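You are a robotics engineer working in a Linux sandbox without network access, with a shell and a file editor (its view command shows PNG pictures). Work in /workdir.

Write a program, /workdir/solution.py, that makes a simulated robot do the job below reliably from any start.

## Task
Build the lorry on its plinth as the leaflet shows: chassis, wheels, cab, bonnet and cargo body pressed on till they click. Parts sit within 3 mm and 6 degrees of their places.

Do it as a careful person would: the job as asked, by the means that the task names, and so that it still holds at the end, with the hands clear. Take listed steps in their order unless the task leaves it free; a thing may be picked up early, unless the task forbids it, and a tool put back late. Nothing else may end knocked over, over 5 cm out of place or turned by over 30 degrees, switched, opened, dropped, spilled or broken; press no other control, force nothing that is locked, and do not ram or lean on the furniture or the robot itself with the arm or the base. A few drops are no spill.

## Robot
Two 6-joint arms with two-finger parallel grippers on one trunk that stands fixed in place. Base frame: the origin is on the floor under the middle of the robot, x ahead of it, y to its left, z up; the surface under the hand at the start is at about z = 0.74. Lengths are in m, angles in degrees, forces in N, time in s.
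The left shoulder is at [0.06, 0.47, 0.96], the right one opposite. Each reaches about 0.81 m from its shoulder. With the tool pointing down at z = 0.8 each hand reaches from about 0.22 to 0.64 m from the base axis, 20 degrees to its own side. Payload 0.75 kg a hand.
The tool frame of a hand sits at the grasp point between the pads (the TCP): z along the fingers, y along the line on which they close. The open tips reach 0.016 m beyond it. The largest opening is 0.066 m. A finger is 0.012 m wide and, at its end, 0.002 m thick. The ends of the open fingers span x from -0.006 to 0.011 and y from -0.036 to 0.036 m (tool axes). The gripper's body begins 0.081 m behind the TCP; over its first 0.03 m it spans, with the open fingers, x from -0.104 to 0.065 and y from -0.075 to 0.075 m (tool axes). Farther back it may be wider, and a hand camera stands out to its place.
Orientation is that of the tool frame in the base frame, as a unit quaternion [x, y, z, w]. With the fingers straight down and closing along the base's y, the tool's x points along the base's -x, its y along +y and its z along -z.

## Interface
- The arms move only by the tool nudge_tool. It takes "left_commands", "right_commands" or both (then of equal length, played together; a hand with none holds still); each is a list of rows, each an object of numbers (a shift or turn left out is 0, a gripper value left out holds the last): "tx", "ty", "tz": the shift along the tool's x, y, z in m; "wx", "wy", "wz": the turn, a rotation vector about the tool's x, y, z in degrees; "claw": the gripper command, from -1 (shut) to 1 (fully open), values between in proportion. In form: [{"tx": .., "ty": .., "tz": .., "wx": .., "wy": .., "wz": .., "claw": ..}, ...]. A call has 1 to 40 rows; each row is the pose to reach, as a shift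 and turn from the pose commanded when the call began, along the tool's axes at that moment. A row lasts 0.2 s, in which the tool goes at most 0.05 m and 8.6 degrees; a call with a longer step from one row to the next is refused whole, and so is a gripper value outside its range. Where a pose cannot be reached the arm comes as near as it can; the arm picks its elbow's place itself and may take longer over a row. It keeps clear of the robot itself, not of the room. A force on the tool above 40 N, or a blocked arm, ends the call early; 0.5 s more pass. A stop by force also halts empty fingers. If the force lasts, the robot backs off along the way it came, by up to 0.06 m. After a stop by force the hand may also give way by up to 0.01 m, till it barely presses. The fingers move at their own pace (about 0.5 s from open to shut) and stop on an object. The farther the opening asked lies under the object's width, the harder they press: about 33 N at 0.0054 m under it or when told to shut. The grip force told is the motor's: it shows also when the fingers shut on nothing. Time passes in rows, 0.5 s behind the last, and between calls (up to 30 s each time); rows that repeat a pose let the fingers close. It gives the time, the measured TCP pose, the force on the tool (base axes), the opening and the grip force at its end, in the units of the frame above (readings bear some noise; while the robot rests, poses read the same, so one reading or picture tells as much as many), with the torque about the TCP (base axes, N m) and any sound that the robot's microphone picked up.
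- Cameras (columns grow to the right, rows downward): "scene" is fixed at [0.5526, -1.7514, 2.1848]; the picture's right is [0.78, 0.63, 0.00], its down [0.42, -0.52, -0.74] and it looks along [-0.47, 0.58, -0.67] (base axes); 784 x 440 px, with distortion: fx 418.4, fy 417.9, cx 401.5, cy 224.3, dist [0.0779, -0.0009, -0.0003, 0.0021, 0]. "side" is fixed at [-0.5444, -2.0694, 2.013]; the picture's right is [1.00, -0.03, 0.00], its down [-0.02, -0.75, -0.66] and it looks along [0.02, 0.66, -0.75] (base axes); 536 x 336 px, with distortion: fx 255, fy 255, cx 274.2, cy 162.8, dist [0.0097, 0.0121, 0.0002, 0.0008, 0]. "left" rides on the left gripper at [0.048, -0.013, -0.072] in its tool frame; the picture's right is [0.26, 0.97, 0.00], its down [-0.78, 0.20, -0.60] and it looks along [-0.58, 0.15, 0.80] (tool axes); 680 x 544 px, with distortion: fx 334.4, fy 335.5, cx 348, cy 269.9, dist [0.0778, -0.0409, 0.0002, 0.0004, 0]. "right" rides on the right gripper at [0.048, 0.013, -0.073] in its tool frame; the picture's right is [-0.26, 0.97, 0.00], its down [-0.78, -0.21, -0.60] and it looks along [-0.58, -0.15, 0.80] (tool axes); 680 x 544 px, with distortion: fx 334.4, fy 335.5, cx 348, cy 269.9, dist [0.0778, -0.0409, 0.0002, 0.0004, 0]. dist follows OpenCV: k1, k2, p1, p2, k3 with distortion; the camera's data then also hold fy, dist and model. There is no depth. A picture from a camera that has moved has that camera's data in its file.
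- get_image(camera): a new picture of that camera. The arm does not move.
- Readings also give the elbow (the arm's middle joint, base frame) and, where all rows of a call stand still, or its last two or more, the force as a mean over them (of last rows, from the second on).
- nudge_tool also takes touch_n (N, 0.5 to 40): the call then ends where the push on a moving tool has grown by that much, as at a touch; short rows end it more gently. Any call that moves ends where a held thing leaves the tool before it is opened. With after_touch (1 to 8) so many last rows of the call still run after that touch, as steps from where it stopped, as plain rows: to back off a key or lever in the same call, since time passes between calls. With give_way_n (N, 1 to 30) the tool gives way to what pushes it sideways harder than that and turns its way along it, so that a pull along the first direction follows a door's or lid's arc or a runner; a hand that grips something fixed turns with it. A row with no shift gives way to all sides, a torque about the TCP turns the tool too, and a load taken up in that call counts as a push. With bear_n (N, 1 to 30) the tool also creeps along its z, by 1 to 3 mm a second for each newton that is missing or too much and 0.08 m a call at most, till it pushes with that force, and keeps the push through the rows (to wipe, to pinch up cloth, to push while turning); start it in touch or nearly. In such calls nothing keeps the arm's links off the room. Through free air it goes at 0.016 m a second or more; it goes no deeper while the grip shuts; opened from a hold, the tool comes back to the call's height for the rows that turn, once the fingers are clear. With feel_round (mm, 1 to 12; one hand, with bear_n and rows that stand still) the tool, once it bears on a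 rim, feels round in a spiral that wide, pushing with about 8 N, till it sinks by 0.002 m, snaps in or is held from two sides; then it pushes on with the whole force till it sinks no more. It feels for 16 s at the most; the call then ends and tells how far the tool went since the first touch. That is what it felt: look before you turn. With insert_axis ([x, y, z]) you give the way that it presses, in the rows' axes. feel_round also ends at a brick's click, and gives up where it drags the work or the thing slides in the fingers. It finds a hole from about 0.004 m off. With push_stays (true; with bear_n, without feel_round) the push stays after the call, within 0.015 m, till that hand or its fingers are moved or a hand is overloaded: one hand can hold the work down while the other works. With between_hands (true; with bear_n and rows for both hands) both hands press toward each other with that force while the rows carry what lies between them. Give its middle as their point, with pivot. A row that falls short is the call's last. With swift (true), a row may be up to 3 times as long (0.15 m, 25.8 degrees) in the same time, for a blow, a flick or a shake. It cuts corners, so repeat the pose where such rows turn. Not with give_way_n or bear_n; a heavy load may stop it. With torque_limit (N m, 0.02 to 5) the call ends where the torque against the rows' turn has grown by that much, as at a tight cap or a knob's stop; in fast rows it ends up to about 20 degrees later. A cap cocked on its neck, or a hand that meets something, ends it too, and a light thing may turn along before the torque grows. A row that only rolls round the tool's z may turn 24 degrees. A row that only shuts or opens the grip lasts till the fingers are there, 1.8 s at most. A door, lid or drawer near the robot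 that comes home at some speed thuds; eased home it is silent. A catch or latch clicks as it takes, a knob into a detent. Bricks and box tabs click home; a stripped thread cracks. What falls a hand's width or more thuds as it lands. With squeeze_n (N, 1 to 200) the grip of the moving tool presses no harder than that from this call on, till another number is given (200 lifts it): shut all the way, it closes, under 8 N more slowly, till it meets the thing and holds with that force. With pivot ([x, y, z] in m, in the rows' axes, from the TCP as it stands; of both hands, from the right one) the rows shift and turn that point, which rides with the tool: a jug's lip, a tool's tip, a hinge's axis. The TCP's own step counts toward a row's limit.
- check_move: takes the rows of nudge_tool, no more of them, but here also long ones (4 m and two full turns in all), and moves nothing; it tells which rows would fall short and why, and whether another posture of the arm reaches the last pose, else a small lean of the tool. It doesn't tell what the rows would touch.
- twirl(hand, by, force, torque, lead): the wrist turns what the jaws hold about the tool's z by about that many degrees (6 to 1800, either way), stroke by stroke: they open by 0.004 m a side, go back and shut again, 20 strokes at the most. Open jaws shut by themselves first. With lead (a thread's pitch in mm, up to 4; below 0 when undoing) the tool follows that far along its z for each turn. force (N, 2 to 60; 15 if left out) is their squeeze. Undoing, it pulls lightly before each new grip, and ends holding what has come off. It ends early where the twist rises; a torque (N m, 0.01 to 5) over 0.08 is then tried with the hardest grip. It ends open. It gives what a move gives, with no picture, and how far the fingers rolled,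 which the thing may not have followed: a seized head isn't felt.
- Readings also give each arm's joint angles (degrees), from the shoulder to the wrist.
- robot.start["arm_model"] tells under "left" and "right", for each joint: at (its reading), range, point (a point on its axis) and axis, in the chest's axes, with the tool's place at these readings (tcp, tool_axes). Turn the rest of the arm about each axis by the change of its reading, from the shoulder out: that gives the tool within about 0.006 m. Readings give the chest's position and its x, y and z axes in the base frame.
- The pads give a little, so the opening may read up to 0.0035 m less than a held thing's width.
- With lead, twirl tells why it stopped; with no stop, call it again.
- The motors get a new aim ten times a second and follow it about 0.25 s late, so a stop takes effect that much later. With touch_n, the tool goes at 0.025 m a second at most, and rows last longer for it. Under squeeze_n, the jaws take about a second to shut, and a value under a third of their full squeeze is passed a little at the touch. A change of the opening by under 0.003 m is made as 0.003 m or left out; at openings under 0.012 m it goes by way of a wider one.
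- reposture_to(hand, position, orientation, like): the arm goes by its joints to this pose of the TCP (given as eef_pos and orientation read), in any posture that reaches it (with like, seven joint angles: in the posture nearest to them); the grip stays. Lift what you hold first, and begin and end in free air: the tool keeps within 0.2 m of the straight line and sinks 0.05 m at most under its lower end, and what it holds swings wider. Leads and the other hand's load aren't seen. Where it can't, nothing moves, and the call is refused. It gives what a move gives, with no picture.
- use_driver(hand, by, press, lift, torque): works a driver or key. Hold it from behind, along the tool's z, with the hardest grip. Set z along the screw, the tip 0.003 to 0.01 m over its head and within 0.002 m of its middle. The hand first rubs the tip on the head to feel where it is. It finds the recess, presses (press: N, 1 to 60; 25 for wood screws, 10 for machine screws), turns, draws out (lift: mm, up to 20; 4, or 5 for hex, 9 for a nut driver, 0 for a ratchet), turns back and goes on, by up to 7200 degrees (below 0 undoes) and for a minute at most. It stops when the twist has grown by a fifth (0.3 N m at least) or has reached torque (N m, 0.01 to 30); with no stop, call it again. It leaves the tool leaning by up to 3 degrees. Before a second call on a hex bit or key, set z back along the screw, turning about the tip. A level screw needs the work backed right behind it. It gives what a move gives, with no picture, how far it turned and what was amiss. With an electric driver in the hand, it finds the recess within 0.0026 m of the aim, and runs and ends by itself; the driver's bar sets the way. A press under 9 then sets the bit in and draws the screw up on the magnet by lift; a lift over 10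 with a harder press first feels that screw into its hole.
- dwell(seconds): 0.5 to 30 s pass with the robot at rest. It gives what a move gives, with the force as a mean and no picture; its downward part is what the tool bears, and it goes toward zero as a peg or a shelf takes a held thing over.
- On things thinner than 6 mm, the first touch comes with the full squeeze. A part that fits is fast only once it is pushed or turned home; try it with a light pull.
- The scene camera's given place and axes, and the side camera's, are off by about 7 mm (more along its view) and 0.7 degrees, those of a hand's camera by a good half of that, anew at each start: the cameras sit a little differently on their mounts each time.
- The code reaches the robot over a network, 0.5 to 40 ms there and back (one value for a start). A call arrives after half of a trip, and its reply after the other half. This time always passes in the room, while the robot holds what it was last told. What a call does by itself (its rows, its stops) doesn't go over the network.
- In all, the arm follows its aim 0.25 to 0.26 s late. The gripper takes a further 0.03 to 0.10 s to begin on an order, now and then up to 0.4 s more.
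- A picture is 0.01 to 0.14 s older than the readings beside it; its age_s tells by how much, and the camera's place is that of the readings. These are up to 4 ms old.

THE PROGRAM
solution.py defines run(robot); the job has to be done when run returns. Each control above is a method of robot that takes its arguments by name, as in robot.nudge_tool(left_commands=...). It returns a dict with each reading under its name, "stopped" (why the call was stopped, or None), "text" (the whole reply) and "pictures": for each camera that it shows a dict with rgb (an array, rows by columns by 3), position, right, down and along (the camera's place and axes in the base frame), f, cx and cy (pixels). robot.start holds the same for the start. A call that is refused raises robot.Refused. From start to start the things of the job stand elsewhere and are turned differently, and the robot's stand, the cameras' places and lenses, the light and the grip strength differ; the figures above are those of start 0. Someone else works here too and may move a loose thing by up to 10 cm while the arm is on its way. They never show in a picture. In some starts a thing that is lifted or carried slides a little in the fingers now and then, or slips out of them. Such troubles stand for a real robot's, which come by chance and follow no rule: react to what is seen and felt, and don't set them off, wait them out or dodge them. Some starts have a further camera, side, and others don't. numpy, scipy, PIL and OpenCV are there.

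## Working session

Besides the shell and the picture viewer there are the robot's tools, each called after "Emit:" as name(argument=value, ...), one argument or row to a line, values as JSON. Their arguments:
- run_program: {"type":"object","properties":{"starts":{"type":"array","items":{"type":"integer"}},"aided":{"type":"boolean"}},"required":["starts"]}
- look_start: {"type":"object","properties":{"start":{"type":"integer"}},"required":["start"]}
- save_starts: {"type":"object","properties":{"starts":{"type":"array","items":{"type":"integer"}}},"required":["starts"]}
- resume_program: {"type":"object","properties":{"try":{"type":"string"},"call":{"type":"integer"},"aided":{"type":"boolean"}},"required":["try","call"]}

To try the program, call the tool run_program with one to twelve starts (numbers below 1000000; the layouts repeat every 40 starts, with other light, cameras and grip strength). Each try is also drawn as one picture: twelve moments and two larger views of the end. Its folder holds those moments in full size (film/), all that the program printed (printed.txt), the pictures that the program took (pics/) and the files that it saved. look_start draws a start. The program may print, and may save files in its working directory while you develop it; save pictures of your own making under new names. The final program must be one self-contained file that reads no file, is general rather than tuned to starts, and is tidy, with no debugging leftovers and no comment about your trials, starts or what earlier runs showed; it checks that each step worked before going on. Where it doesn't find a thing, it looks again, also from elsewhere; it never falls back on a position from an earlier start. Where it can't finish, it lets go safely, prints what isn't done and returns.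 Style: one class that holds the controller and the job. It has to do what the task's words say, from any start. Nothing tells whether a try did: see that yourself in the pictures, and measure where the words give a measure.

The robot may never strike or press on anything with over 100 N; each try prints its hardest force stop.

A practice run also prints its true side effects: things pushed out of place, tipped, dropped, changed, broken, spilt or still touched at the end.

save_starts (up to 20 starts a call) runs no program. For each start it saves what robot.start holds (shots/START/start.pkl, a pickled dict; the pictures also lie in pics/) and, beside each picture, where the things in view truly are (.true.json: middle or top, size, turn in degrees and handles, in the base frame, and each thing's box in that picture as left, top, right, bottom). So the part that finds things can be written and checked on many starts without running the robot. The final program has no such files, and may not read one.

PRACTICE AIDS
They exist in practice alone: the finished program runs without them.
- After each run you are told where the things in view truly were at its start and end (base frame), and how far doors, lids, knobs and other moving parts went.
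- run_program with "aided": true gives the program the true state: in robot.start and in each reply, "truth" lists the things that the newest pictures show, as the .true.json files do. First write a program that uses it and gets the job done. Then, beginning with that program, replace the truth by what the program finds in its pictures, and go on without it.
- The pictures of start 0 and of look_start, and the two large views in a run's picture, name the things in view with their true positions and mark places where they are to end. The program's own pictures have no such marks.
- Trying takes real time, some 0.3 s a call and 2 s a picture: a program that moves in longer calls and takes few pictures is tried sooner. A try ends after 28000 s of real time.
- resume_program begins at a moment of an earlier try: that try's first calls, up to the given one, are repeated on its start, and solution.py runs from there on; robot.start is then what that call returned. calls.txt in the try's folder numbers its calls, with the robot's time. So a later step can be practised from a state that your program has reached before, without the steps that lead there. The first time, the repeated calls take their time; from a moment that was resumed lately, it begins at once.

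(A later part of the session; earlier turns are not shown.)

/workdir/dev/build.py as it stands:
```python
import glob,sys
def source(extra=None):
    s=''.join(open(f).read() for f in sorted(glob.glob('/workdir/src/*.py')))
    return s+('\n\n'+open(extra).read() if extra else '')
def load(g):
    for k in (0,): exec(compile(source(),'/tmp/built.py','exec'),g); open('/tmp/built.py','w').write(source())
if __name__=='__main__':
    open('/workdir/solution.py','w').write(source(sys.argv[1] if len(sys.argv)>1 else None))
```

```bash
cd /workdir && cat src/e_state.py
```

```text
# ---------------------------------------------------------------- the controller and the job

# How far an arm may be off: its joints' zeros, their sag, its camera's seat, and its joints in the present posture.
CALIBRATION = np.radians([1.5, 1, 1, 2.5, 2, 2.5] + [0.01, 0.5, 0.5, 0.3, 0.3, 0.01]
                         + [0.17] * 3 + [0.4] * 3 + [0.12] * 6)
VIEW_NOISE = np.array([0.0003] * 3 + [0.001] * 3)
# How a part slips in the fingers, a slab slides and a part tumbles: millimetres and degrees.
SLIP, SLIDE, TUMBLE = np.array([[[4, 0.4, 4], [2, 16, 2]], [[10, 10, 0.1], [0.02, 0.02, 3]], [[3, 3, 3], [8, 8, 8]]])
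GOOD_FIT = 0.45
WIDE_FIT = ((20, (10, 6, 4)), (9, (3, 2)), (4, (1.4, 1)))
WIDEST_FIT = ((32, (18, 12, 8)),) + WIDE_FIT
FINE_FIT = ((10, (5, 3, 2)), (4, (1.4, 1)))
# Views of the left mat, mirrored for the right one: offset, direction, distance and the wrist's spin.
MAT_VIEWS = [((0, 0, 0), (0.4, 0, -1), 0.44, 0), ((0, 0, 0), (0.3, -0.4, -1), 0.38, 100),
             ((0, 0.02, 0), (0.35, 0.2, -1), 0.38, -100), ((0.07, 0.05, 0), (0.35, 0, -1), 0.29, 0),
             ((-0.07, 0.04, 0), (-0.1, 0, -1), 0.29, 0), ((0, -0.23, 0), (0.35, -0.55, -1), 0.38, 40)]
LARGE = 0.09
# Rounds of a search by colours: how many points of a part count, how many poses are kept and how far they are varied.
SIFTINGS = [(30, 120, 0.12), (60, 60, 0.06), (60, 30, 0.03), (150, 16, 0.015), (150, 12, 0.008)]
HOVER, LIFT, PICK_PLAY, DROP_PLAY, BLOCKED = 0.045, 0.03, 0.005, 0.0, 0.0035
REGRASP_COST, HANDOVER_COST, EASY_MEETING, AWKWARD = 7, 3, 4, 5
# The plinth is towed before the cab covers the chassis, and no nearer than the seats allow. Before these steps:
# how far the left arm may have to stretch to the rear axle, and how far the plinth may come forward of the mats.
TOWS, NEAREST_STATION = {1: (0.675, 0.08), 4: (0.578, 0.11), 7: (0.578, 0.133)}, 0.38
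# Pushing it back: the bumper's edge, the fingers' edge and opening, and how far it can go sideways for each metre.
BUMPER, FINGER_EDGE, PUSHING_WIDTH, SIDEWAYS = (-0.144, 0, 0.0228), np.array([0.0105, 0, 0.0057]), 0.06, 0.13
# Views of one spot: direction, mirrored for the right arm, and the wrist's spin.
SPOT_VIEWS = [((0.35, 0, -1), 0), ((0.2, -0.6, -1), 100), ((-0.1, 0.45, -1), -100)]
CLICK_FORCES, BRACE_FORCES = (8, 14, 19, 24, 28, 32, 32), (8, 16, 22, 25)
# In newtons: the squeeze on a mat's edges, the drag of a mat and of the plinth, and the downward push in towing.
SQUEEZE, DRAGS, BEARING = 17, (7.5, 14), 8
# How far the command may run ahead of a creeping hand: along its way, at the mouth of a hole, and sideways.
LEADS = 0.007, 0.003, 0.007
PARK = np.array([0, -22, 118, 0, 80, 0.0])


class LorryBuilder:
    """Finds the parts with the hand cameras, and fits them one by one in the leaflet's order."""

    def __init__(self, robot):
        self.robot = robot
        self.forms = {kind: shape(solids) for kind, solids in kit_solids().items()}
        self.forms.update(blade=shape(finger_solids()[:1]), knuckle=shape(finger_solids()[1:], 0.1),
                          hand=shape(hand_solids(), 9),
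                          forearm=shape([box(span(45), span(45), (0, 300), 'finger')], 9))
        for name, side in (('left', 1), ('right', -1)):
            self.forms[name + ' mat'] = shape(mat_solids(side))
            self.forms[name + ' stands'] = shape(mat_solids(side)[1:], 9)
        self.platform = shape([box((-400, 180), span(600), (600, 840), 'finger')], 9), np.eye(4)
        self.furniture = [(shape(solids, 9), pose((0.34, 0.32, TABLE))) for solids in furniture_solids()]
        self.table = self.furniture[0]
        self.finger_skin = np.vstack([skin(finger_solids()[:1], 3.5), skin(finger_solids()[1:], 10)])
        self.hand_skin = skin(hand_solids(), 14)
        self.hand_corners = (points := self.hand_balls(0.01)[0])[ConvexHull(points).vertices]
        for kind in PINCHES:
            form = self.forms[kind]
            form.aspects, form.rests, form.grasps = aspects(form), rests(form, kind in ROUND), self.grasps(kind)
        self.covariance = np.diag(np.tile(CALIBRATION, 2) ** 2)
        self.pokes = downward_turns()
        self.bodies, self.mats, self.parts, self.plinth = [], [], [], None
        self.snaps, self.pops, self.sprung, self.undone = 0, 0, np.zeros((2, 3)), []
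        self.random = np.random.default_rng(0)
        self.scatter = np.vstack([np.zeros(3), self.random.normal(size=(400, 3))])
        self.arms = self.left, self.right = [
            Record(name=name, side=side, slot=slot, calibration=np.zeros(24), mount=camera_mount(side), command=None,
                   lag=np.array([[-0.15, -1.5, -0.45, -0.1, -0.3, -0.2], [0.15, -0.05, 0.4, 0.1, 0.2, 0.2]]),
                   q=PARK, parent=None, claw=1.0, held=None, grip=0.0, adrift=True)
            for name, side, slot in (('left', 1, 0), ('right', -1, 24))]
        for arm in self.arms:
            tools = offering_poses()
            costs = self.awkwardness(arm, tools, 0 * Z) + 8 * (tools[:, 2, 3] - tools[0, 2, 3])
            arm.offers = tools[costs < 6], costs[costs < 6]
        self.read(robot.start)

    # ------------------------------------------------------------ what is known: arms, cameras and bodies

    def read(self, reply):
        self.reply = reply
        for arm in self.arms:
            turned = Rotation.from_quat(reply[arm.name + '_orientation']).as_matrix()
            arm.reading = pose(reply[arm.name + '_eef_pos'], turned)
            q = fused(arm.side, arm.reading, np.delete(reply[arm.name + '_joint angles'], 2) - JOINT_ZERO)
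            self.fade(arm, np.linalg.norm(q - arm.q))
            arm.q, arm.width, arm.force = q, reply[arm.name + '_gripper_width'], np.array(reply[arm.name + '_force'])
        for sound in re.findall(r'heard:.*', reply['text']):
            self.snaps += sound.count('snap') + sound.count('click')
            self.pops += sound.count('pop')
            if 'pop' in sound:
                self.sprung = np.array([apply(self.tool(arm), PINCH_POINT) for arm in self.arms])

    def fade(self, arm, degrees):
        """Forgets an arm's error in its last posture as it moves away from that."""
        k, kept = arm.slot + np.arange(18, 24), np.exp(-degrees / 60)
        arm.calibration[18:] *= kept
        self.covariance[k] *= kept
        self.covariance[:, k] *= kept
        self.covariance[k, k] += (1 - kept ** 2) * CALIBRATION[18:] ** 2

    @staticmethod
    def fail(reason):
        raise RuntimeError(reason)

    def other(self, arm):
        return self.right if arm is self.left else self.left

    def misreading(self, arm, q):
        zero, sag, _, present = np.degrees(arm.calibration).reshape(4, 6)
        return zero + sag * gravity_load(arm.side, q) + present

    def tool(self, arm, q=None):
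        """Where the tool truly is at a reading."""
        q = arm.q if q is None else q
        return forward(arm.side, q + self.misreading(arm, q)).tool

    def joints(self, arm, T):
        """The reading at which the tool truly is at T."""
        q = joints_for(arm.side, T)
        return q - self.misreading(arm, q)

    def add_body(self, kind):
        body = Record(kind=kind, form=self.forms[kind], slot=len(self.covariance), parent=None, T=np.eye(4),
                      found=False, hidden=False, sure=False, fitted=False, clicked=False, refused=False,
                      slid=False, score=0.0, seen=0, presses=0, shunned=0.0, home=None)
        self.covariance = block_diag(self.covariance, np.eye(6))
        self.bodies.append(body)
        return body

    def doubt(self, body, millimetres, degrees):
        """Restarts a body's uncertainty, in its parent's axes."""
        k = slice(body.slot, body.slot + 6)
        self.covariance[k], self.covariance[:, k] = 0, 0
        self.covariance[k, k] = np.diag(np.r_[np.ones(3) * millimetres / 1000, np.radians(np.ones(3) * degrees)] ** 2)

    def shake(self, body, millimetres, degrees):
        """Adds to a body's uncertainty."""
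        k = np.arange(6) + body.slot
        self.covariance[k, k] += np.r_[np.ones(3) * millimetres / 1000, np.radians(np.ones(3) * degrees)] ** 2

    def where(self, thing):
        """The pose of a body, or of an arm's tool."""
        if not hasattr(thing, 'form'):
            return self.tool(thing)
        return thing.T if thing.parent is None else self.where(thing.parent) @ thing.T

    def rides(self, thing, carrier):
        return thing is not None and (thing is carrier or self.rides(thing.parent, carrier))

    def middle(self, body):
        return apply(self.where(body), centre(body.form))

    def attach(self, body, parent):
        """Lets a body ride on an arm, on another body or on nothing from now on."""
        T = self.where(body)
        body.parent, body.T = parent, np.eye(4)
        body.T = inverse(self.where(body)) @ T
        for arm in self.arms:
            arm.held = body if arm is parent else None if arm.held is body else arm.held

    def items(self, but=()):
        return [(b.form, self.where(b)) for b in self.bodies if b.found and not any(b is other for other in but)]

    def correct(self, change):
        for arm in self.arms:
            arm.calibration += change[arm.slot:arm.slot + 24]
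        for body in self.bodies:
            pivot = pose(apply(body.T, centre(body.form)))
            body.T = pivot @ step(change[body.slot:body.slot + 6]) @ inverse(pivot) @ body.T

    # ------------------------------------------------------------ looking

    def look(self, arms):
        """A view from each of the arms, once they are at rest."""
        self.read(self.robot.dwell(seconds=0.5))
        views = list(map(develop, [self.robot.get_image(camera=arm.name)['pictures'][arm.name] for arm in arms]))
        for arm, view in zip(arms, views):
            view.arm, view.q, view.opening, view.other = arm, arm.q, arm.width, self.limbs(self.other(arm))
            view.error, view.noise, view.camera = np.zeros(6), VIEW_NOISE, None
            fingers = np.median(view.tones[-100:-40, np.r_[10:60, -60:-10]], (0, 1))
            view.cast[1:] = (fingers - TONES[PAINTS.index('finger')])[1:]
        return views

    def camera(self, view):
        if view.camera is not None:
            return view.camera
        return self.tool(view.arm, view.q) @ step(view.error) @ view.arm.mount @ step(view.arm.calibration[12:18])

    def fingers(self, T, opening):
        return [(self.forms[name], T @ pose(Y * flip * opening / 2, np.diag([1, flip, 1])))
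                for flip in (1, -1) for name in ('blade', 'knuckle')]

    def scene(self, view, column=0, size=0):
        """All that a view shows, in the camera's axes, and (with size) how it moves there as the state changes."""
        arm, to_camera = view.arm, inverse(self.camera(view))
        tool = inverse(arm.mount @ step(arm.calibration[12:18]))
        items = self.fingers(tool, view.opening) + [(form, to_camera @ T) for form, T in view.other + [self.table]]
        owners = [arm, None, arm] + [None] * (len(items) - 3)
        for body in self.bodies:
            if body.found and not body.hidden:
                items.append((body.form, tool @ body.T if body.parent is arm else to_camera @ self.where(body)))
                owners.append(body)
        if not size:
            return items, owners
        on_hand = np.zeros((6, size))
        on_hand[:, arm.slot + 12:arm.slot + 18] = -np.eye(6)
        in_room = on_hand - adjoint(to_camera) @ self.arm_rates(arm, view.q, size)
        in_room[:, column:column + 6] = -adjoint(tool)
        rates = []
        for owner, (_, T) in zip(owners, items):
            rates.append(on_hand if self.rides(owner, arm) else in_room)
            while owner is not None and owner is not arm:
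                own = np.zeros((6, size))
                if hasattr(owner, 'form'):
                    T = T @ inverse(owner.T)
                    own[:, owner.slot:owner.slot + 6] = adjoint(T @ pose(apply(owner.T, centre(owner.form))))
                else:
                    own = adjoint(to_camera) @ self.arm_rates(owner, owner.q, size)
                rates[-1], owner = rates[-1] + own, owner.parent
        return items, owners, rates

    def arm_rates(self, arm, q, size):
        chain, rates = forward(arm.side, q + self.misreading(arm, q)), np.zeros((6, size))
        twists = np.c_[np.cross(chain.points, chain.axes), chain.axes].T
        rates[:, arm.slot:arm.slot + 24] = np.c_[twists, twists * gravity_load(arm.side, q), np.zeros((6, 6)), twists]
        return rates

    def balance(self, view):
        """Takes the picture's exposure and colour cast from the surfaces that should show in it."""
        uv = pixel_grid((0, 0), view.size, 16)
        paint = cast(self.scene(view)[0], np.zeros(3), sight(view, uv)).paint
        known = np.isin(paint, [PAINTS.index(name) for name in ('mat', 'slate', 'olive', 'tan')]) & usable(view, uv)
        if known.sum() > 30:
            view.cast = np.median(sample(view.tones, uv[known]) - TONES[paint[known]], 0)

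    def edge_terms(self, views, reach, only):
        """For each view and thing in it: its edge points' candidates, and how they move with the state."""
        terms, first = [], len(self.covariance)
        for k, view in enumerate(views):
            items, owners, rates = self.scene(view, first + 6 * k, first + 6 * len(views))
            chosen = [i for i, owner in enumerate(owners)
                      if owner is not None and (only is None or self.rides(owner, only))]
            edges = outline(view, items, chosen, 3.0)
            if len(edges.uv):
                offsets, merits = edge_candidates(view, edges, reach)
                motion = edge_rates(view, edges)
                terms += [
                    Record(owner=owners[i], offsets=offsets[m], merits=merits[m], motion=motion[m], rates=rates[i])
                    for i in chosen if (m := edges.item == i).any()]
        return terms

    def adjust(self, views, schedule=FINE_FIT, only=None):
        """Fits the arms' calibration and all poses, or only one body's pose, to the edges in the views."""
        first = len(self.covariance)
        prior = block_diag(self.covariance, *[np.diag(view.noise ** 2) for view in views])
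        moved = np.concatenate([np.zeros(first)] + [view.error for view in views])
        free = np.arange(len(prior)) if only is None else only.slot + np.arange(6)
        information = np.linalg.inv(prior[np.ix_(free, free)])
        for reach, blurs in schedule:
            for view in views if only is None else ():
                self.balance(view)
            terms, change = self.edge_terms(views, reach, only), np.zeros(len(prior))
            for blur in np.repeat(blurs, 3):
                matrix, pull = information.copy(), -information @ moved[free]
                for term in terms:
                    aim, term.trust = assign(term.offsets, term.merits, term.motion @ (term.rates @ change), blur)
                    faith = np.clip(term.trust.mean() * 6 - 1.2, 0.02, 1)
                    weights = term.trust * faith / blur ** 2 / (1 + len(aim) / 80)
                    rates, weighted = term.rates[:, free], term.motion.T * weights
                    matrix += rates.T @ (weighted @ term.motion @ rates)
                    pull += rates.T @ (weighted @ aim)
                change[free] = np.linalg.solve(matrix, pull)
            self.correct(change)
            moved += change
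            for view, error in zip(views, moved[first:].reshape(-1, 6)):
                view.error = error.copy()
        if only is None:
            self.covariance = np.linalg.inv(matrix)[:first, :first]
        for body in self.bodies if only is None else [only]:
            body.seen, score = self.agreement(body, [term for term in terms if self.rides(term.owner, body)])
            kept = 0 if only else max(1 - body.seen / 100, 0)
            body.score = kept * body.score + (1 - kept) * score

    @staticmethod
    def agreement(body, terms):
        """The number of a body's edge points and their mean trust; a long body has to agree both along and across."""
        trust = np.concatenate([np.zeros(0)] + [term.trust for term in terms])
        score = trust.sum() / (len(trust) + 1)
        if terms and body.form.size > 0.15:
            pulls = np.vstack([term.motion @ term.rates[:, body.slot:body.slot + 3] for term in terms])
            pulls = (pulls @ body.T[:3, :2]) ** 2
            pulls /= pulls.sum(1, keepdims=True) + 1e-9
            score = min(score, *(trust @ pulls + 20 * score) / (pulls.sum(0) + 20) + 0.06)
        return len(trust), score

    def search(self, body, views):
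        """Fits a body from other poses near its own, and keeps one that is the more clearly better the farther off."""
        held = any(body is arm.held for arm in self.arms)
        spread = SLIP if held else TUMBLE if body.kind in PINCHES else SLIDE
        pivot, start, seen = pose(PINCH_POINT if held else apply(body.T, centre(body.form))), body.T, body.seen
        best = max(body.score, 0.38 * (spread is SLIDE)) ** 2 * seen, start
        self.doubt(body, *spread)
        for shift, angles in self.random.normal(size=(10, 2, 3)) * spread:
            body.T = pivot @ step(np.r_[shift / 1000, np.radians(angles)]) @ inverse(pivot) @ start
            self.adjust(views, WIDE_FIT, only=body)
            merit = body.score ** 2 * min(body.seen, seen) / (1.12 + 1.4 * np.linalg.norm(gap(start, body.T)[3:]))
            best = max(best, (merit, body.T), key=lambda fit: fit[0])
            if body.score > GOOD_FIT + 0.05 and best[1] is body.T:
                break
        body.T = best[1]
        self.doubt(body, *spread / 3)

    def observe(self, arms, schedule=FINE_FIT, suspects=()):
        """Fits all to a view from each of the arms; suspects that fit badly are tried in other poses."""
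        views = self.look(arms)
        for view in views:
            view.noise = VIEW_NOISE / 5
            self.fade(view.arm, 1)
        self.adjust(views, schedule)
        for body in suspects:
            if body.score < GOOD_FIT and body.seen > 40:
                self.search(body, views)
                self.adjust(views)
        for view in views:
            view.camera = self.camera(view)
        return views
```

```bash
cd /workdir && cat src/h_plan.py
```

```text
    # ------------------------------------------------------------ choosing grasps

    def grasps(self, kind):
        """All tool poses, in a part's axes, that pinch it and touch it nowhere else."""
        form, rows = self.forms[kind], []
        for point, axis, width, cost in PINCHES[kind]:
            along = X if axis is Z else -Z
            turns = about(axis, np.arange(0, 360, 7.5)) @ np.array([np.cross(axis, along), axis, along]).T
            turns = np.concatenate([turns, turns @ turn(Z, 180)])
            tools, width = pose(np.array(point) / 1000 - turns @ PINCH_POINT, turns), width / 1000
            for play, back in ((0.002, 0), (0.009, 0), (0.009, 0.012), (0.009, 0.025)):
                points, radii = self.hand_balls(min(width + play, FULL_OPENING))
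                tools = tools[clearance([(form, np.eye(4))], tools, points - Z * back, radii / 2, 0.001) > 0]
            rows += [(T, width, cost) for T in tools]
        tools, widths, costs = map(np.array, zip(*rows))
        spins = np.arange(0, 360, 15 if kind in ROUND else 180 if kind in REVERSIBLE else 360)
        return Record(tools=tools, widths=widths, costs=costs, twins=pose(rotation=about(Z, spins)))

    def awkwardness(self, arm, tools, lift):
        """A cost for each of many grasping poses, from the joints' limits, the tool's slant and the table."""
        costs = np.full(tools.shape[:-2], np.inf)
        wrist = tools[..., :3, 3] - tools[..., :3, 2] * HAND - [0.06, 0.47 * arm.side, 0.96]
        above = (tools[..., 2, 2] < 0.2) & (np.linalg.norm(wrist, axis=-1) < UPPER_ARM + FOREARM)
        above[above] = tools[above][:, 2, 3] + (tools[above][:, 2, :3] @ self.hand_corners.T).min(-1) > TABLE
        tools = tools[above]
        way = np.stack([tools, pose(lift) @ tools, tools @ pose(-Z * HOVER)])
        q = joints_for(arm.side, way) - np.degrees(arm.calibration[:6])
        margins = np.minimum(q - JOINT_LOW, JOINT_HIGH - q).min(0)
        strain = (np.exp(-np.maximum(margins, 0) / [8, 8, 18, 15, 10, 10]) * [1, 1, 2, 1, 1.5, 1]).sum(-1)
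        costs[above] = np.where(margins.min(-1) > 0, strain + 2 * (1 + tools[:, 2, 2]), np.inf)
        return costs

    def ratings(self, arm, body, T, lift, play):
        """For each grasp of a part posed at T: its cost, and the like-looking turn of the part that it needs."""
        grasps, items = body.form.grasps, self.obstacles([body])
        tools = T @ grasps.twins @ grasps.tools[:, None]
        costs, checked = self.awkwardness(arm, tools, lift), np.zeros(tools.shape[:2], bool)
        rows = np.arange(len(costs))
        for _ in range(6):
            twin = costs.argmin(1)
            due = np.isfinite(costs[rows, twin]) & ~checked[rows, twin]
            for width in set(grasps.widths[due]):
                k = np.flatnonzero(due & (grasps.widths == width))
                at = tools[k, twin[k]]
                way = np.stack([at, pose(lift / 3) @ at] + [at @ pose(-Z * back) for back in (0.015, 0.03, HOVER)], 1)
                gaps = self.room(arm, self.joints(arm, way.reshape(-1, 4, 4)), opening_for(width, play), items, 0.006)
                gaps = gaps.reshape(len(k), -1).min(1)
                costs[k, twin[k]] += np.where(gaps > 0, 3 * (1 - gaps / 0.006) ** 2, np.inf)
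                checked[k, twin[k]] = True
        costs[~checked] = np.inf
        return Record(costs=costs.min(1), twins=grasps.twins[costs.argmin(1)])

    def grasp(self, body, arm, k, start, end, cost):
        """One of a part's grasps, with the like-looking turns in which the part is taken up and put down."""
        grasps = body.form.grasps
        return Record(arm=arm, tool=grasps.tools[k], width=grasps.widths[k], start=start, end=end, cost=cost,
                      stop=None, onward=None)

    def best_grasp(self, body, starts, ends):
        """The cheapest grasp of either arm, given both arms' ratings at the start and at the end."""
        totals = np.array([start.costs + end.costs for start, end in zip(starts, ends)])
        totals += body.form.grasps.costs + body.shunned
        a, k = np.unravel_index(totals.argmin(), totals.shape)
        return self.grasp(body, self.arms[a], k, starts[a].twins[k], ends[a].twins[k], totals[a, k])

    def both_ratings(self, body, T, lift, play):
        return [self.ratings(arm, body, T, lift, play) for arm in self.arms]

    def free_spots(self, body):
        """A few level places, well within an arm's reach and rather not in a slab's way, with room for a part."""
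        grid, radius = pixel_grid((0.28, -0.56), (0.6, 0.6), 0.02), body.form.size / 2
        levels = np.array([self.ground(grid + way * radius * 0.8) for way in unit(pixel_grid((-1, -1), (2, 2), 1))])
        points = np.c_[grid, levels[0] + 0.017]
        others = [(other.form, self.where(other)) for other in self.parts if other.found and other is not body]
        stands = [(self.forms[arm.name + ' stands'], mat.T) for arm, mat in zip(self.arms, self.mats)]
        gaps = clearance(others + stands, pose(points), np.zeros((1, 3)), radius, 0.05)
        inside = np.abs(grid[:, 0] - self.table[1][0, 3]) < 0.17 - radius
        good = (np.ptp(levels, axis=0) == 0) & (levels[0] < TABLE + 0.01) & (gaps > 0.004) & inside
        lanes = (levels[0] == TABLE) & (grid[:, 1] > self.mats[1].T[1, 3] - 0.18 - radius)
        spots, reaches = [], [np.linalg.norm(grid - [0.06, 0.47 * arm.side], axis=1) for arm in self.arms]
        for stretch in (np.maximum(*reaches) * 3, *np.abs(np.subtract(reaches, 0.4))):
            worth = np.where(good, gaps - 0.25 * stretch - 0.15 * lanes, -np.inf)
            for _ in range(3):
                if np.isfinite(worth.max()):
                    spots.append(points[worth.argmax()] - Z * 0.017)
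                    worth[np.linalg.norm(grid - spots[-1][:2], axis=1) < 0.06] = -np.inf
        return spots

    def stops(self, body):
        """Poses in which a part can be set down on the table."""
        form, spots, poses = body.form, self.free_spots(body), []
        for R, height in form.rests:
            turns = about(Z, np.arange(0, 360, 360 if body.kind in ROUND and abs(R[2, 2]) > 0.9 else 15)) @ R
            poses += [T for spot in spots for T in pose(spot + Z * height, turns) @ pose(-centre(form))]
        return np.array(poses)

    def crowding(self, first, width, seconds, widths):
        """A cost for each of many grasps of a second hand, from how near it comes to a first one on the same part."""
        items, gaps = self.fingers(first, width + 0.003) + [(self.forms['hand'], first)], np.zeros(len(seconds))
        for other in set(widths):
            k = np.flatnonzero((widths == other) & (seconds[:, :3, 2] @ first[:3, 2] < 0.4))
            gaps[k] = clearance(items, seconds[k], *self.hand_balls(other + 0.003), 0.008)
        return np.where(gaps > 0.002, 4 * (1 - gaps / 0.008) ** 2, np.inf)

    def meeting(self, body, giver, first, second):
        """The cost and the giver's pose of the best place in the air where a part passes from one grasp to another."""
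        taker, across, items = self.other(giver), inverse(first) @ second, self.obstacles([body])
        tools, costs = giver.offers
        costs = costs + self.awkwardness(taker, tools @ across, 0 * Z)
        costs += 1.5 * (np.abs(tools[:, 1, 3] - self.plinth.T[1, 3]) < 0.1)
        order = np.argsort(costs)[:min(np.isfinite(costs).sum(), 200)]
        if not len(order):
            return np.inf, None
        tools, load = tools[order], Record(T=inverse(first), form=body.form)
        gaps = [self.room(arm, self.joints(arm, T @ pose(-Z * back)), 0.04, items, 0.025, held)
                for arm, T, held in ((giver, tools, load), (taker, tools @ across, None)) for back in (0, HOVER)]
        costs = np.where(np.min(gaps, 0) > 0.02, costs[order], np.inf)
        return costs.min(), tools[costs.argmin()]

    def relay(self, body, starts, ends):
        """The cheapest way to a part's goal on which it passes from hand to hand, once or twice."""
        grasps = body.form.grasps
        own, twins = grasps.costs + body.shunned, grasps.twins[::1 + 2 * (body.kind in ROUND)]
        firsts, lasts = (np.array([rating.costs + own for rating in both]) for both in (starts, ends))
        ks = np.unique(np.concatenate([shortlist(grasps.tools, costs, 22) for costs in [*firsts, *lasts]]
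                                      + [shortlist(grasps.tools, own + 3 * self.random.random(len(own)), 30)]))
        seconds, widths = (twins @ grasps.tools[ks, None]).reshape(-1, 4, 4), np.repeat(grasps.widths[ks], len(twins))
        links = np.array([self.crowding(grasps.tools[k], grasps.widths[k], seconds, widths) for k in ks])
        links = np.array([links.reshape(len(ks), len(ks), -1) + HANDOVER_COST] * 2)
        firsts, lasts, checked, best = firsts[:, ks], lasts[:, ks], set(), Record(cost=np.inf)
        for _ in range(24):
            passes, chains = links.min(3), []
            for a in (0, 1):
                once = firsts[a, :, None] + passes[a]
                for totals in (once + lasts[1 - a], (once + own[ks])[..., None] + passes[1 - a] + lasts[a]):
                    chains.append((totals.min(), a, np.unravel_index(totals.argmin(), totals.shape)))
            cost, a, chain = min(chains)
            if cost >= best.cost:
                break
            hops = [((a + n) % 2, i, j, links[(a + n) % 2, i, j].argmin())
                    for n, (i, j) in enumerate(zip(chain, chain[1:]))]
            for b, i, j, t in set(hops) - checked:
                extra = self.meeting(body, self.arms[b], grasps.tools[ks[i]], twins[t] @ grasps.tools[ks[j]])[0]
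                extra = max(extra - EASY_MEETING, 0)
                links[b, i, j, t] += extra
                cost += extra
                checked.add((b, i, j, t))
            if cost < best.cost:
                best = last = self.grasp(body, self.arms[a], ks[chain[0]], starts[a].twins[ks[chain[0]]], None, cost)
                for b, _, j, t in hops:
                    last.onward = self.grasp(body, self.arms[1 - b], ks[j], twins[t], ends[1 - b].twins[ks[j]], 0)
                    last = last.onward
        return best

    def plan(self, body, starts, ends):
        """The grasp that takes a part to its goal: directly, by way of the other hand, or by way of the table."""
        grasps, best = body.form.grasps, self.best_grasp(body, starts, ends)
        if best.cost > REGRASP_COST:
            best = min(best, self.relay(body, starts, ends), key=lambda grasp: grasp.cost)
        if best.cost < REGRASP_COST or not self.free_spots(body):
            return best
        stops, tools = self.stops(body), grasps.twins[::1 + 2 * (body.kind in ROUND)] @ grasps.tools[:, None]
        at = [np.array([self.awkwardness(arm, stop @ tools, Z * LIFT).min(1) for stop in stops]) + grasps.costs
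              for arm in self.arms]

        def onward(picks, up):
            """The cost from a stop to the goal; one more stop is dear, less so upright and for an arm in reach."""
            return np.min([(costs + np.minimum(end.costs, 40 - 10 * up + 5 * np.isinf(end.costs).all())).min(-1)
                           for costs, end in zip(picks, ends)], 0)

        totals = np.min([(costs + start.costs).min(1) for costs, start in zip(at, starts)], 0)
        totals += onward(at, stops[:, 2, 2:3])
        for k in np.argsort(totals)[:10]:
            if totals[k] + REGRASP_COST / 2 >= best.cost:
                break
            drops, picks = (self.both_ratings(body, stops[k], Z * LIFT, play) for play in (DROP_PLAY, PICK_PLAY))
            option = self.best_grasp(body, starts, drops)
            option.cost += onward([pick.costs + grasps.costs for pick in picks], stops[k, 2, 2]) + REGRASP_COST / 2
            if option.cost < best.cost:
                best, best.stop = option, stops[k]
        return best

    def fingertip_pose(self, arm, point, normal, carried=(), shift=np.eye(4)):
        """The cost and the pose of the best way to put the shut fingertips to a surface that then moves by a shift."""
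        corners = TIP_CORNERS @ np.swapaxes(self.pokes, 1, 2)
        weights = np.exp(((corners @ normal).min(1, keepdims=True) - corners @ normal) / 0.0005)
        tools = pose(point - np.einsum('nk,nki->ni', weights, corners) / weights.sum(1)[:, None], self.pokes)
        costs = np.maximum(*[self.awkwardness(arm, T @ tools, Z * LIFT) for T in (np.eye(4), shift)])
        costs += 1.5 * (1 + tools[:, :3, 2] @ normal)
        order = np.argsort(costs)[:min(np.isfinite(costs).sum(), 300)]
        if not len(order):
            return np.inf, None
        tools, costs = tools[order], costs[order]
        checks = [(pose(normal * 0.004), self.obstacles(), 0.004), (np.eye(4), self.limbs(self.other(arm)), 0.04),
                  (pose(normal * 0.006 + Z * 0.015), self.obstacles(), 0.006),
                  (pose(normal * 0.006 + Z * LIFT), self.obstacles(), 0.006)]
        if carried:
            checks += [(step(gap(np.eye(4), shift) * share), self.obstacles(carried), 0.003) for share in (0.3, 0.6, 1)]
        for T, items, limit in checks:
            gaps = self.room(arm, self.joints(arm, T @ tools), 0.0, items, limit)
            costs += np.where(gaps > 0.3 * limit, 3 * (1 - gaps / limit) ** 2, np.inf)
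        return costs.min(), tools[costs.argmin()]
```

```bash
cd /workdir && cat dev/harness.py dev/t_job.py dev/ed.py dev/snap.py dev/mk.sh; sed -n 85,135p runs/030_start52/log.txt | cut -c1-220
```

```text
import pickle, time, traceback
np.set_printoptions(precision=1, suppress=True, linewidth=200)
LIMIT = 12
SUBSETS = {}
KNOWN = {0: [0.338, 0.436, 0.99, 0.289, -0.012, 1.015], 1: [0.318, 0.361, 1.042, 0.399, -0.593, 0.937], 2: [0.353, 0.457, 0.99, 0.287, 0.037, 0.95], 3: [0.296, 0.422, 1.044, 0.287, 0.032, 0.95], 4: [0.394, 0.38, 1.005, 0.287, -0.046, 1.061], 5: [0.332, 0.351, 1.034, 0.286, 0.044, 0.95], 6: [0.334, 0.299, 1.028, 0.354, -0.01, 0.984], 7: [0.36, 0.453, 1.079, 0.409, -0.558, 0.938], 8: [0.32, 0.417, 1.03, 0.403, -0.581, 0.94], 9: [0.319, 0.448, 1.01, 0.286, 0.045, 0.95], 10: [0.321, 0.36, 1.007, 0.289, 0.017, 0.951], 11: [0.359, 0.295, 1.022, 0.353, 0.004, 0.98], 12: [0.413, 0.41, 0.996, 0.406, -0.571, 0.941], 13: [0.381, 0.439, 1.038, 0.402, -0.585, 0.938], 14: [0.348, 0.454, 1.045, 0.401, -0.587, 0.937], 15: [0.458, 0.386, 0.984, 0.353, -0.032, 1.03], 16: [0.423, 0.389, 0.981, 0.396, -0.604, 0.987], 17: [0.381, 0.377, 1.025, 0.29, 0.007, 1.007], 18: [0.35, 0.328, 0.981, 0.29, -0.006, 1.003], 19: [0.35, 0.416, 1.077, 0.29, 0.005, 1.04], 20: [0.378, 0.359, 0.998, 0.29, -0.006, 1.056], 21: [0.348, 0.363, 1.007, 0.29, -0.016, 1.019], 22: [0.355, 0.449, 0.997, 0.287, 0.032, 0.95], 23: [0.371, 0.443, 0.976, 0.399, -0.594, 0.938], 24: [0.345, 0.346, 0.999, 0.396, -0.605, 0.975], 25: [0.371, 0.443, 0.989, 0.29, 0.001, 0.999], 26: [0.393, 0.433, 1.038, 0.399, -0.592, 0.938], 27: [0.442, 0.385, 1.049, 0.29, 0.008, 1.037], 28: [0.396, 0.432, 1.023, 0.287, 0.035, 0.95], 29: [0.307, 0.331, 1.072, 0.289, 0.006, 0.951], 30: [0.358, 0.421, 1.019, 0.4, -0.592, 0.94],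 31: [0.348, 0.471, 1.045, 0.289, 0.018, 0.95], 32: [0.368, 0.32, 1.018, 0.35, -0.056, 1.02], 33: [0.364, 0.316, 0.976, 0.399, -0.595, 0.981], 34: [0.334, 0.332, 1.02, 0.288, -0.028, 1.022], 35: [0.296, 0.345, 1.077, 0.394, -0.606, 0.942], 36: [0.444, 0.358, 1.024, 0.391, -0.616, 0.959], 37: [0.26, 0.4, 0.982, 0.41, -0.561, 0.962], 38: [0.401, 0.403, 1.036, 0.353, -0.028, 0.99], 39: [0.342, 0.346, 0.988, 0.29, 0.006, 1.049]}
class Logged:
    def __init__(s, robot, log): s.robot, s.log, s.start, s.Refused, s.n, s.t, s.calls, s.pictures, s.truth, s.last = robot, log, robot.start, robot.Refused, 0, 0, [], {}, {}, []
    def __getattr__(s, name):
        def call(**k):
            r = getattr(s.robot, name)(**k); s.n += 1
            if r.get('truth'): s.last = r['truth'] if isinstance(r['truth'], list) else next((v for v in r['truth'].values() if isinstance(v, list)), [])
            if name == 'get_image':
                s.pictures[k['camera']] = r['pictures'][k['camera']]
                if 'heard' in r['text']: s.log('  #%d image %s' % (s.n, r['text']))
                return r
            s.t = r.get('time', s.t)
            hands = [h for h in ('left', 'right') if h + '_commands' in k or k.get('hand') == h]
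            s.calls.append((s.n, name, k, {a: b for a, b in r.items() if a not in ('pictures', 'truth')}))
            if name == 'dwell' and 'heard' not in r['text']: return r
            if name == 'nudge_tool' and max(len(k.get(h + '_commands', [])) for h in hands) == 1 and 'heard' not in r['text'] and not r['stopped']: return r
            extra = [l for l in r['text'].splitlines() if not l.startswith(('time', 'left', 'right', 'chest'))]
            s.log('  #%d %s %s %s' % (s.n, name[:6], ' '.join('%s n%d %s F%s w%.1f g%.0f' % (h[0], len(k.get(h + '_commands', [])),
                  np.array([k[h + '_commands'][-1][a] * 1e3 for a in ('tx', 'ty', 'tz')]) if h + '_commands' in k else '', np.array(r[h + '_force']), r[h + '_gripper_width'] * 1e3, r[h + '_grip_force']) for h in hands),
                  {a: b for a, b in k.items() if a not in ('left_commands', 'right_commands', 'position', 'orientation', 'like', 'hand')} or '') + ' | '.join(extra))
            return r
        return call
class Dev(LorryBuilder):
    def __init__(s, robot):
        s.file = open('log.txt', 'w'); s.k = 0; s.tag = 'survey'; s.store = open('views.pkl', 'wb'); s.servo = open('servo.pkl', 'wb')
        super().__init__(Logged(robot, s.write))
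    def skips(s, index):
        p = np.r_[s.robot.start['left_eef_pos'], s.robot.start['right_eef_pos']]; k = min(KNOWN, key=lambda k: np.abs(p - KNOWN[k]).max())
        return index not in SUBSETS.get(k, range(20))
    def write(s, text): s.file.write(text + '\n'); s.file.flush()
    def note(s, text, v=None):
        s.write('%5.0f %s: %s %s' % (s.robot.t, s.tag, text, '' if v is None else '%s %s' % (v[:3] * 1e3, np.degrees(v[3:]))))
        if text.startswith(('before', 'crept', 'result')) and s.robot.last:
            out = []
            for b in (s.parts[int(s.tag.split()[0])], s.plinth):
                c = [x for x in s.robot.last if 'centre' in x and b.kind[:4].replace('tank', 'fuel') in x['name'].replace('cab roof', 'roof').replace('cab', 'cab ')]
                if c:
                    x = min(c, key=lambda x: np.linalg.norm(x['centre'] - s.middle(b))); out.append(((s.middle(b) - x['centre']) * 1e3, x.get('tilt')))
            if len(out) == 2: s.write('        truth: est-true rel. plinth %s tilt %s (plinth %s)' % (out[0][0] - out[1][0], out[0][1], out[1][0]))
    def setback(s, e):
        s.setbacks = getattr(s, 'setbacks', 0) + 1
        s.note('SETBACK %r' % e); s.write(''.join(traceback.format_tb(e.__traceback__)[-4:]) if type(e) is not RuntimeError else '    at ' + '>'.join(f.name for f in traceback.extract_tb(e.__traceback__)))
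        if s.setbacks >= LIMIT: raise SystemError('too many setbacks')
    def judge(s, body, fits, margin):
        super().judge(body, fits, margin)
        s.note('judge %s found %s sure %s at %s up %s | ' % (body.kind, body.found, body.sure, s.middle(body) * 1e3, np.round(body.T[2, :3] * 10)) + ' '.join('%.0f(c%.0f s%.2f n%d)' % (f.rating, f.colours, f.score, f.seen) for f in fits))
    def shove(s, slab, goal):
        s.note('shove ' + slab.kind, gap(slab.T, goal)); super().shove(slab, goal); s.note('shoved', gap(goal, slab.T))
    def snapshot(s):
        return dict(bodies=[(b.kind, b.T.copy(), b.found, None if b.parent is None else getattr(b.parent, 'name', None) or [x is b.parent for x in s.bodies].index(True)) for b in s.bodies],
                    cal=[a.calibration.copy() for a in s.arms], reply={k: v for k, v in s.reply.items() if k != 'pictures'}, cov=np.float32(s.covariance.diagonal()))
    def trace(s, left, aside, load, keenness, stuck): s.traced.append((left * 1e3, np.linalg.norm(aside) * 1e3, load, keenness, stuck, *aside * 1e3))
    def creep(s, *a):
        s.traced = []
        try: super().creep(*a)
        finally:
            t = np.array(s.traced); pickle.dump((s.tag, s.robot.n, t), s.servo); s.servo.flush(); e = max(1, len(t) // 14)
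            s.write('  creep e%.0f n%d (left/aside/press) ' % (a[-1] * 1e3, len(t)) + ' '.join('%.1f/%.1f/%.0f' % tuple(r[:3]) for r in t[::-1][::e][::-1]))
    def search(s, body, views):
        score, T = body.score, body.T; super().search(body, views); s.note('search %s from %.2f' % (body.kind, score), gap(T, body.T))
    def look(s, arms):
        views = super().look(arms)
        for view in views:
            s.k += 1; view.k = s.k; pic = dict(s.robot.pictures[view.arm.name]); pic['rgb'] = s.robot.n
            pickle.dump((view.arm.name, pic, s.snapshot(), s.tag), s.store); s.store.flush()
        return views
    def observe(s, arms, *a, **k):
        tools, held, plinth = [s.tool(arm) for arm in arms], arms[0].held, s.plinth.T; T = held and held.T
        views = super().observe(arms, *a, **k)
        for view in views:
            items, owners = s.scene(view); im = np.ascontiguousarray((255 * np.clip(view.rgb / 255, 0, 1) ** 0.75).astype(np.uint8)[..., ::-1])
            e = outline(view, items, [i for i, o in enumerate(owners) if o is not None], 4.0)
            for (u, v), i in zip(e.uv, e.item): im[int(v + .5), int(u + .5)] = (0, 255, 255) if owners[i] is held else (255, 0, 255)
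            cv2.putText(im, '%d %s' % (view.k, s.tag), (5, 535), 0, 0.7, (0, 255, 0), 2); cv2.imwrite('ov%03d.jpg' % view.k, im, [1, 85])
        mm = np.array([1e3] * 3 + [57.3] * 3)
        s.write('  look %s tool %s plinth %s ' % ([v.k for v in views], gap(tools[0], s.tool(arms[0]))[:3] * 1e3, (gap(plinth, s.plinth.T) * mm)[[0, 1, 5]])
                + ('hand %s ' % (gap(T @ inverse(T), held.T @ inverse(T)) * mm) if held else '') + ' '.join('%s:%.2f/%d' % (b.kind[:4], b.score, b.seen) for b in s.bodies if b.found and b.seen > 40 and (not b.fitted or b.score < 0.45)))
        return views
    def finish(s):
        pickle.dump(s.robot.calls, open('calls.pkl', 'wb'))
def run(robot):
    b = Dev(robot)
    try:
        b.build()
    except Exception:
        b.write(traceback.format_exc()); print(traceback.format_exc()[-300:])
    b.finish()
def sub(path, old, new, count=1):
    path='/workdir/src/'+path if '/' not in path else path
    s=open(path).read()
    assert s.count(old)>=1, (path, old[:70])
    open(path,'w').write(s.replace(old,new) if count==0 else s.replace(old,new,count))
def between(path, a, b, new):
    path='/workdir/src/'+path if '/' not in path else path
    s=open(path).read(); i=s.index(a); j=s.index(b,i) if b else len(s)
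    open(path,'w').write(s[:i]+new+s[j:])
"""offline: load a logged view (vNNN.pkl) with the state that the program had before it"""
from replay import *
_B={}
def load(folder,k):
    f=open(f'/workdir/runs/{folder}/views.pkl','rb')
    for _ in range(k): name,pic,snap,tag=pickle.load(f)
    files=sorted((p for p in glob.glob(f'/workdir/runs/{folder}/pics/*.png') if '/000_' not in p),key=lambda p:int(os.path.basename(p).split('_')[0]))
    pic['rgb']=cv2.imread(files[k-1])[...,::-1].copy()
    class R:
        start=snap['reply']
        def dwell(s,seconds): return s.start
        def get_image(s,camera): return {'pictures':{camera:pic}}
    if 'b' not in _B: _B['b']=LorryBuilder(R())
    b=_B['b']; b.robot=R(); b.read(R.start); b.bodies=[]; b.covariance=np.eye(48)
    for a in b.arms: a.held=None
    for kind,T,found,parent in snap['bodies']:
        x=b.add_body(kind); x.T,x.found=T.copy(),found; parent=2 if parent=='plinth' else parent; x.fitted=isinstance(parent,int); x.sure=found
        x.parent=None if parent is None else b.bodies[parent] if isinstance(parent,int) else getattr(b,parent)
        if parent in('left','right'): x.parent.held=x
    b.mats,b.plinth,b.parts=b.bodies[:2],b.bodies[2] if len(b.bodies)>2 else None,b.bodies[3:]
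    c=snap['cov']; c=c if len(c)==len(b.covariance) else np.insert(c,[18]*6+[36]*6,1e-6); b.covariance=np.float64(c); b.covariance=np.diag(b.covariance) if b.covariance.ndim==1 else b.covariance
    for a,c in zip(b.arms,snap['cal']): a.calibration=np.r_[c,np.zeros(24-len(c))]
    for _,T in b.furniture: T[:2,3]=b.mats[0].T[:2,3]
    arm=getattr(b,name)
    return b,arm,b.look([arm])[0],tag
#!/bin/sh
# builds solution.py = src + harness + given test
cat /workdir/dev/harness.py "$1" > /tmp/t2.py && python3 /workdir/dev/build.py /tmp/t2.py && python3 -m py_compile /workdir/solution.py
  #114 nudge_ l n5 [ -4.2  -1.3 -30.6] F[ 0.1  0.5 -0.3] w50.4 g33 
  #115 nudge_ l n20 [-329.4  -13.9   57.1] F[-1.   0.6 -1.3] w50.4 g33 
  look [30] tool [ 0.7 -0.3 -0.5] plinth [ 0.3 -0.8 -0. ] hand [ 0.3  0.  -0.1  0.   0.7  0.2] left:0.80/93 righ:0.65/177 plin:0.49/784 whee:0.48/584 whee:0.50/147 whee:0.51/56 carg:0.56/462
  #118 nudge_ r n2 [0. 0. 0.] F[1.1 0.3 1.4] w66.0 g0 
  #119 nudge_ r n23 [ 75.6 493.1 119.6] F[-0.1  0.1  0. ] w66.0 g0 
  look [31, 32] tool [ 0.1 -0.4  0.2] plinth [-0.3  0.2 -0. ] hand [-0.3  0.   0.5 -0.1  0.2 -0. ] left:0.74/281 righ:0.58/193 plin:0.51/1650 whee:0.49/810 whee:0.52/142 whee:0.50/56 engi:0.49/43 cab:0.63/45 stee:0.39/46
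  #123 nudge_ l n4 [-10.8   3.   10.1] F[-0.4  0.3 -0.3] w50.4 g33 
  #124 nudge_ l n3 [ 0.  -0.1 -0.1] F[ 1.  -0.6 -1.1] w50.4 g33 
  #125 nudge_ l n3 [-0.  -0.1 -0.2] F[ 0.9 -0.6  0.6] w50.4 g33 
  #126 nudge_ l n3 [-0.  -0.  -0.2] F[-0.3  0.3 -1. ] w50.4 g32 
  look [33, 34] tool [ 0.3 -0.4 -0. ] plinth [ 0.  0. -0.] hand [-0.   0.   0.  -0.1  0.1 -0. ] left:0.69/206 righ:0.64/162 plin:0.50/1663 whee:0.47/745 whee:0.57/148 whee:0.49/41 engi:0.48/43 bonn:0.37/41 stee:0.33/43 c
  232 1 wheel: before [ 1.1  0.3 16.1] [-0.1 -0.2  0. ]
        truth: est-true rel. plinth [ 0.1  1.  -0.4] tilt 90 (plinth [ 7.  -1.4  0.4])
  creep e10 n21 (left/aside/press) 13.7/0.9/0 13.9/0.9/1 13.7/0.8/2 11.9/0.5/0 11.6/0.4/1 10.3/0.3/0 9.8/0.2/0 8.7/0.1/0 8.4/0.1/1 6.5/0.3/0 5.6/0.4/0 4.9/0.4/0 2.7/0.2/0 1.5/0.3/0 0.5/0.2/0 -0.2/0.6/1 -0.3/0.7/1 -0.4/0.
  look [35, 36] tool [-0.2 -0.1  0. ] plinth [ 0.  -0.1 -0. ] hand [-0.6 -0.   0.3 -0.1  1.1 -0.1] left:0.70/151 righ:0.56/249 plin:0.49/1570 whee:0.45/702 whee:0.54/157 engi:0.46/44 bonn:0.41/86 stee:0.29/43 carg:0.56/5
  250 1 wheel: crept [ 0.9 -0.3  1.1] [-0.2 -1.7  0.1]
        truth: est-true rel. plinth [ 0.   1.  -0.5] tilt 89 (plinth [ 7.  -1.6  0.5])
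  #155 nudge_ r n2 [0. 0. 0.] F[-0.3 -1.7 -0.4] w0.0 g26 
  #156 nudge_ r n24 [ 267.6 -260.  -352.5] F[ 0.4 -0.2 -0.8] w0.0 g26 
  269 1 wheel: SETBACK RuntimeError('no clear way') 
    at attempt><lambda>>fit>insert>press_home>poke>touch>travel>fail
  #158 nudge_ l n10 [ -1.   -6.9 -44.4] F[  3.6  -3.4 -11.5] w50.4 g33 
  #159 nudge_ l n17 [ 305.6  -17.8 -218.9] F[  4.5  -9.  -13.1] w50.4 g33 
  #160 nudge_ l n18 [-122.  -229.2  233.2] F[-0.9  4.1  3.4] w52.1 g33 
  282 1 wheel: search wheel from 0.13 [4.7 0.2 5.2] [  4.  -30.2   2.7]
  282 1 wheel: search plinth from 0.06 [0. 0. 0.] [0. 0. 0.]
  look [37] tool [-0.4  0.7  0.2] plinth [-0.1  0.2  0. ] hand [-0.6  0.1  7.7  3.3 31.   3.4] left:0.25/114 righ:0.50/164 plin:0.07/638 chas:0.07/475 whee:0.18/707 whee:0.40/127 whee:0.41/110 wind:0.48/80 roof:0.45/89 c
  #163 nudge_ l n17 [ 2.3 -0.7  4.6] F[-6.8  8.1  9.3] w51.7 g33 
  #164 nudge_ l n3 [ 0.1 -0.   0.9] F[-4.9  7.3 11.2] w51.7 g33 
  creep e0 n17 (left/aside/press) 10.0/5.5/0 9.9/5.4/-4 10.3/5.4/-4 10.4/5.4/-5 10.4/5.4/-5 10.4/5.3/-5 10.4/5.2/-5 10.4/5.2/-5 10.4/5.2/-5 10.4/5.2/-5 10.4/5.1/-5 10.4/5.1/-5 10.4/5.1/-5 10.4/5.0/-5 10.3/4.8/-4 10.3/4.8
  #183 nudge_ l n2 [0. 0. 0.] F[ 1.1 -0.1 -0.2] w63.7 g0 
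  #184 nudge_ l n6 [ -2.1   0.8 -47.2] F[1.8 0.5 0.1] w63.7 g0 
  308 1 wheel: search wheel from 0.08 [-0.7 -7.7  0.5] [-3.5  5.1  3.3]
  look [38] tool [ 0.  -0.4  0.1] plinth [0. 0. 0.] left:0.24/184 righ:0.31/87 plin:0.04/833 chas:0.05/406 whee:0.10/598 whee:0.31/79 whee:0.29/70 wind:0.29/49 carg:0.24/178 whee:0.16/50
  #187 nudge_ l n21 [  42.8 -158.9 -260.6] F[ 0.4 -0.1  1.4] w63.7 g0 
  #188 nudge_ l n2 [0. 0. 0.] F[ 0.5 -0.8  0.8] w63.7 g0 
  #189 nudge_ l n12 [ -90.5 -231.8   68.7] F[-1.1  0.4 -0.4] w63.7 g0 
  look [39] tool [ 1.   0.3 -1.8] plinth [-0.1 -0.1 -0. ] left:0.30/141 righ:0.60/74 plin:0.06/764 chas:0.03/463 cab:0.06/724 bonn:0.54/46 seat:0.44/159 roof:0.54/60 tank:0.66/171
  #192 nudge_ l n36 [64.6 84.4 59.2] F[0.2 0.4 0.5] w63.7 g0 
  look [40] tool [ 0.6 -0.  -0.6] plinth [0.1 0.  0. ] left:0.44/227 righ:0.60/366 plin:0.08/711 chas:0.06/497 engi:0.59/189 cab:0.06/643 bonn:0.67/500 stee:0.46/194 wind:0.42/47 roof:0.55/138 carg:0.54/329 drum:0.56/62 
  #195 nudge_ l n40 [ 62.1  78.6 128.6] F[-5.9  3.8 -0.6] w63.7 g0 
  #196 nudge_ l n21 [-47.3 -15.5 -47.8] F[-3.8  3.4 -0.7] w63.7 g0 
  look [41] tool [-0.5  0.4  0.2] plinth [ 0. -0.  0.] left:0.34/475 plin:0.04/869 chas:0.03/576 whee:0.27/184 cab:0.04/200 bonn:0.41/372 stee:0.41/55 seat:0.49/130
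  344 1 wheel: judge wheel found False sure False at [464.1 246.4 786.3] up [ -1.   2. -10.] | 518(c1085 s0.29 n831) 505(c834 s0.34 n619) 332(c1115 s0.21 n832) 332(c1093 s0.21 n776) 
  #199 nudge_ l n2 [0. 0. 0.] F[-0.9  2.3 -0.2] w63.7 g0 
  #200 nudge_ l n23 [ -9.8 -43.3  83.6] F[ 0.  -0.1 -1.2] w63.7 g0 
  look [42] tool [-0.2 -0.3 -0.8] plinth [ 0. -0.  0.] left:0.15/151 righ:0.65/50 plin:0.08/585 chas:0.04/262 cab:0.05/812
  #203 nudge_ l n39 [44.5 21.5 31. ] F[ 1.6 -0.3  0.2] w63.7 g0 
  look [43] tool [-0.2 -0.3 -0.4] plinth [-0.  0.  0.] left:0.43/226 righ:0.59/311 plin:0.08/730 chas:0.05/382 engi:0.59/42 cab:0.04/317 bonn:0.59/186 wind:0.54/111 roof:0.55/159 carg:0.53/355 drum:0.59/66 drum:0.31/86 t
  #206 nudge_ l n40 [ 8.8 83.  33.4] F[-3.   2.4 -1. ] w63.7 g0 
  #207 nudge_ l n25 [-18.   26.6   2.7] F[-2.6  1.7 -0.8] w63.7 g0 
```

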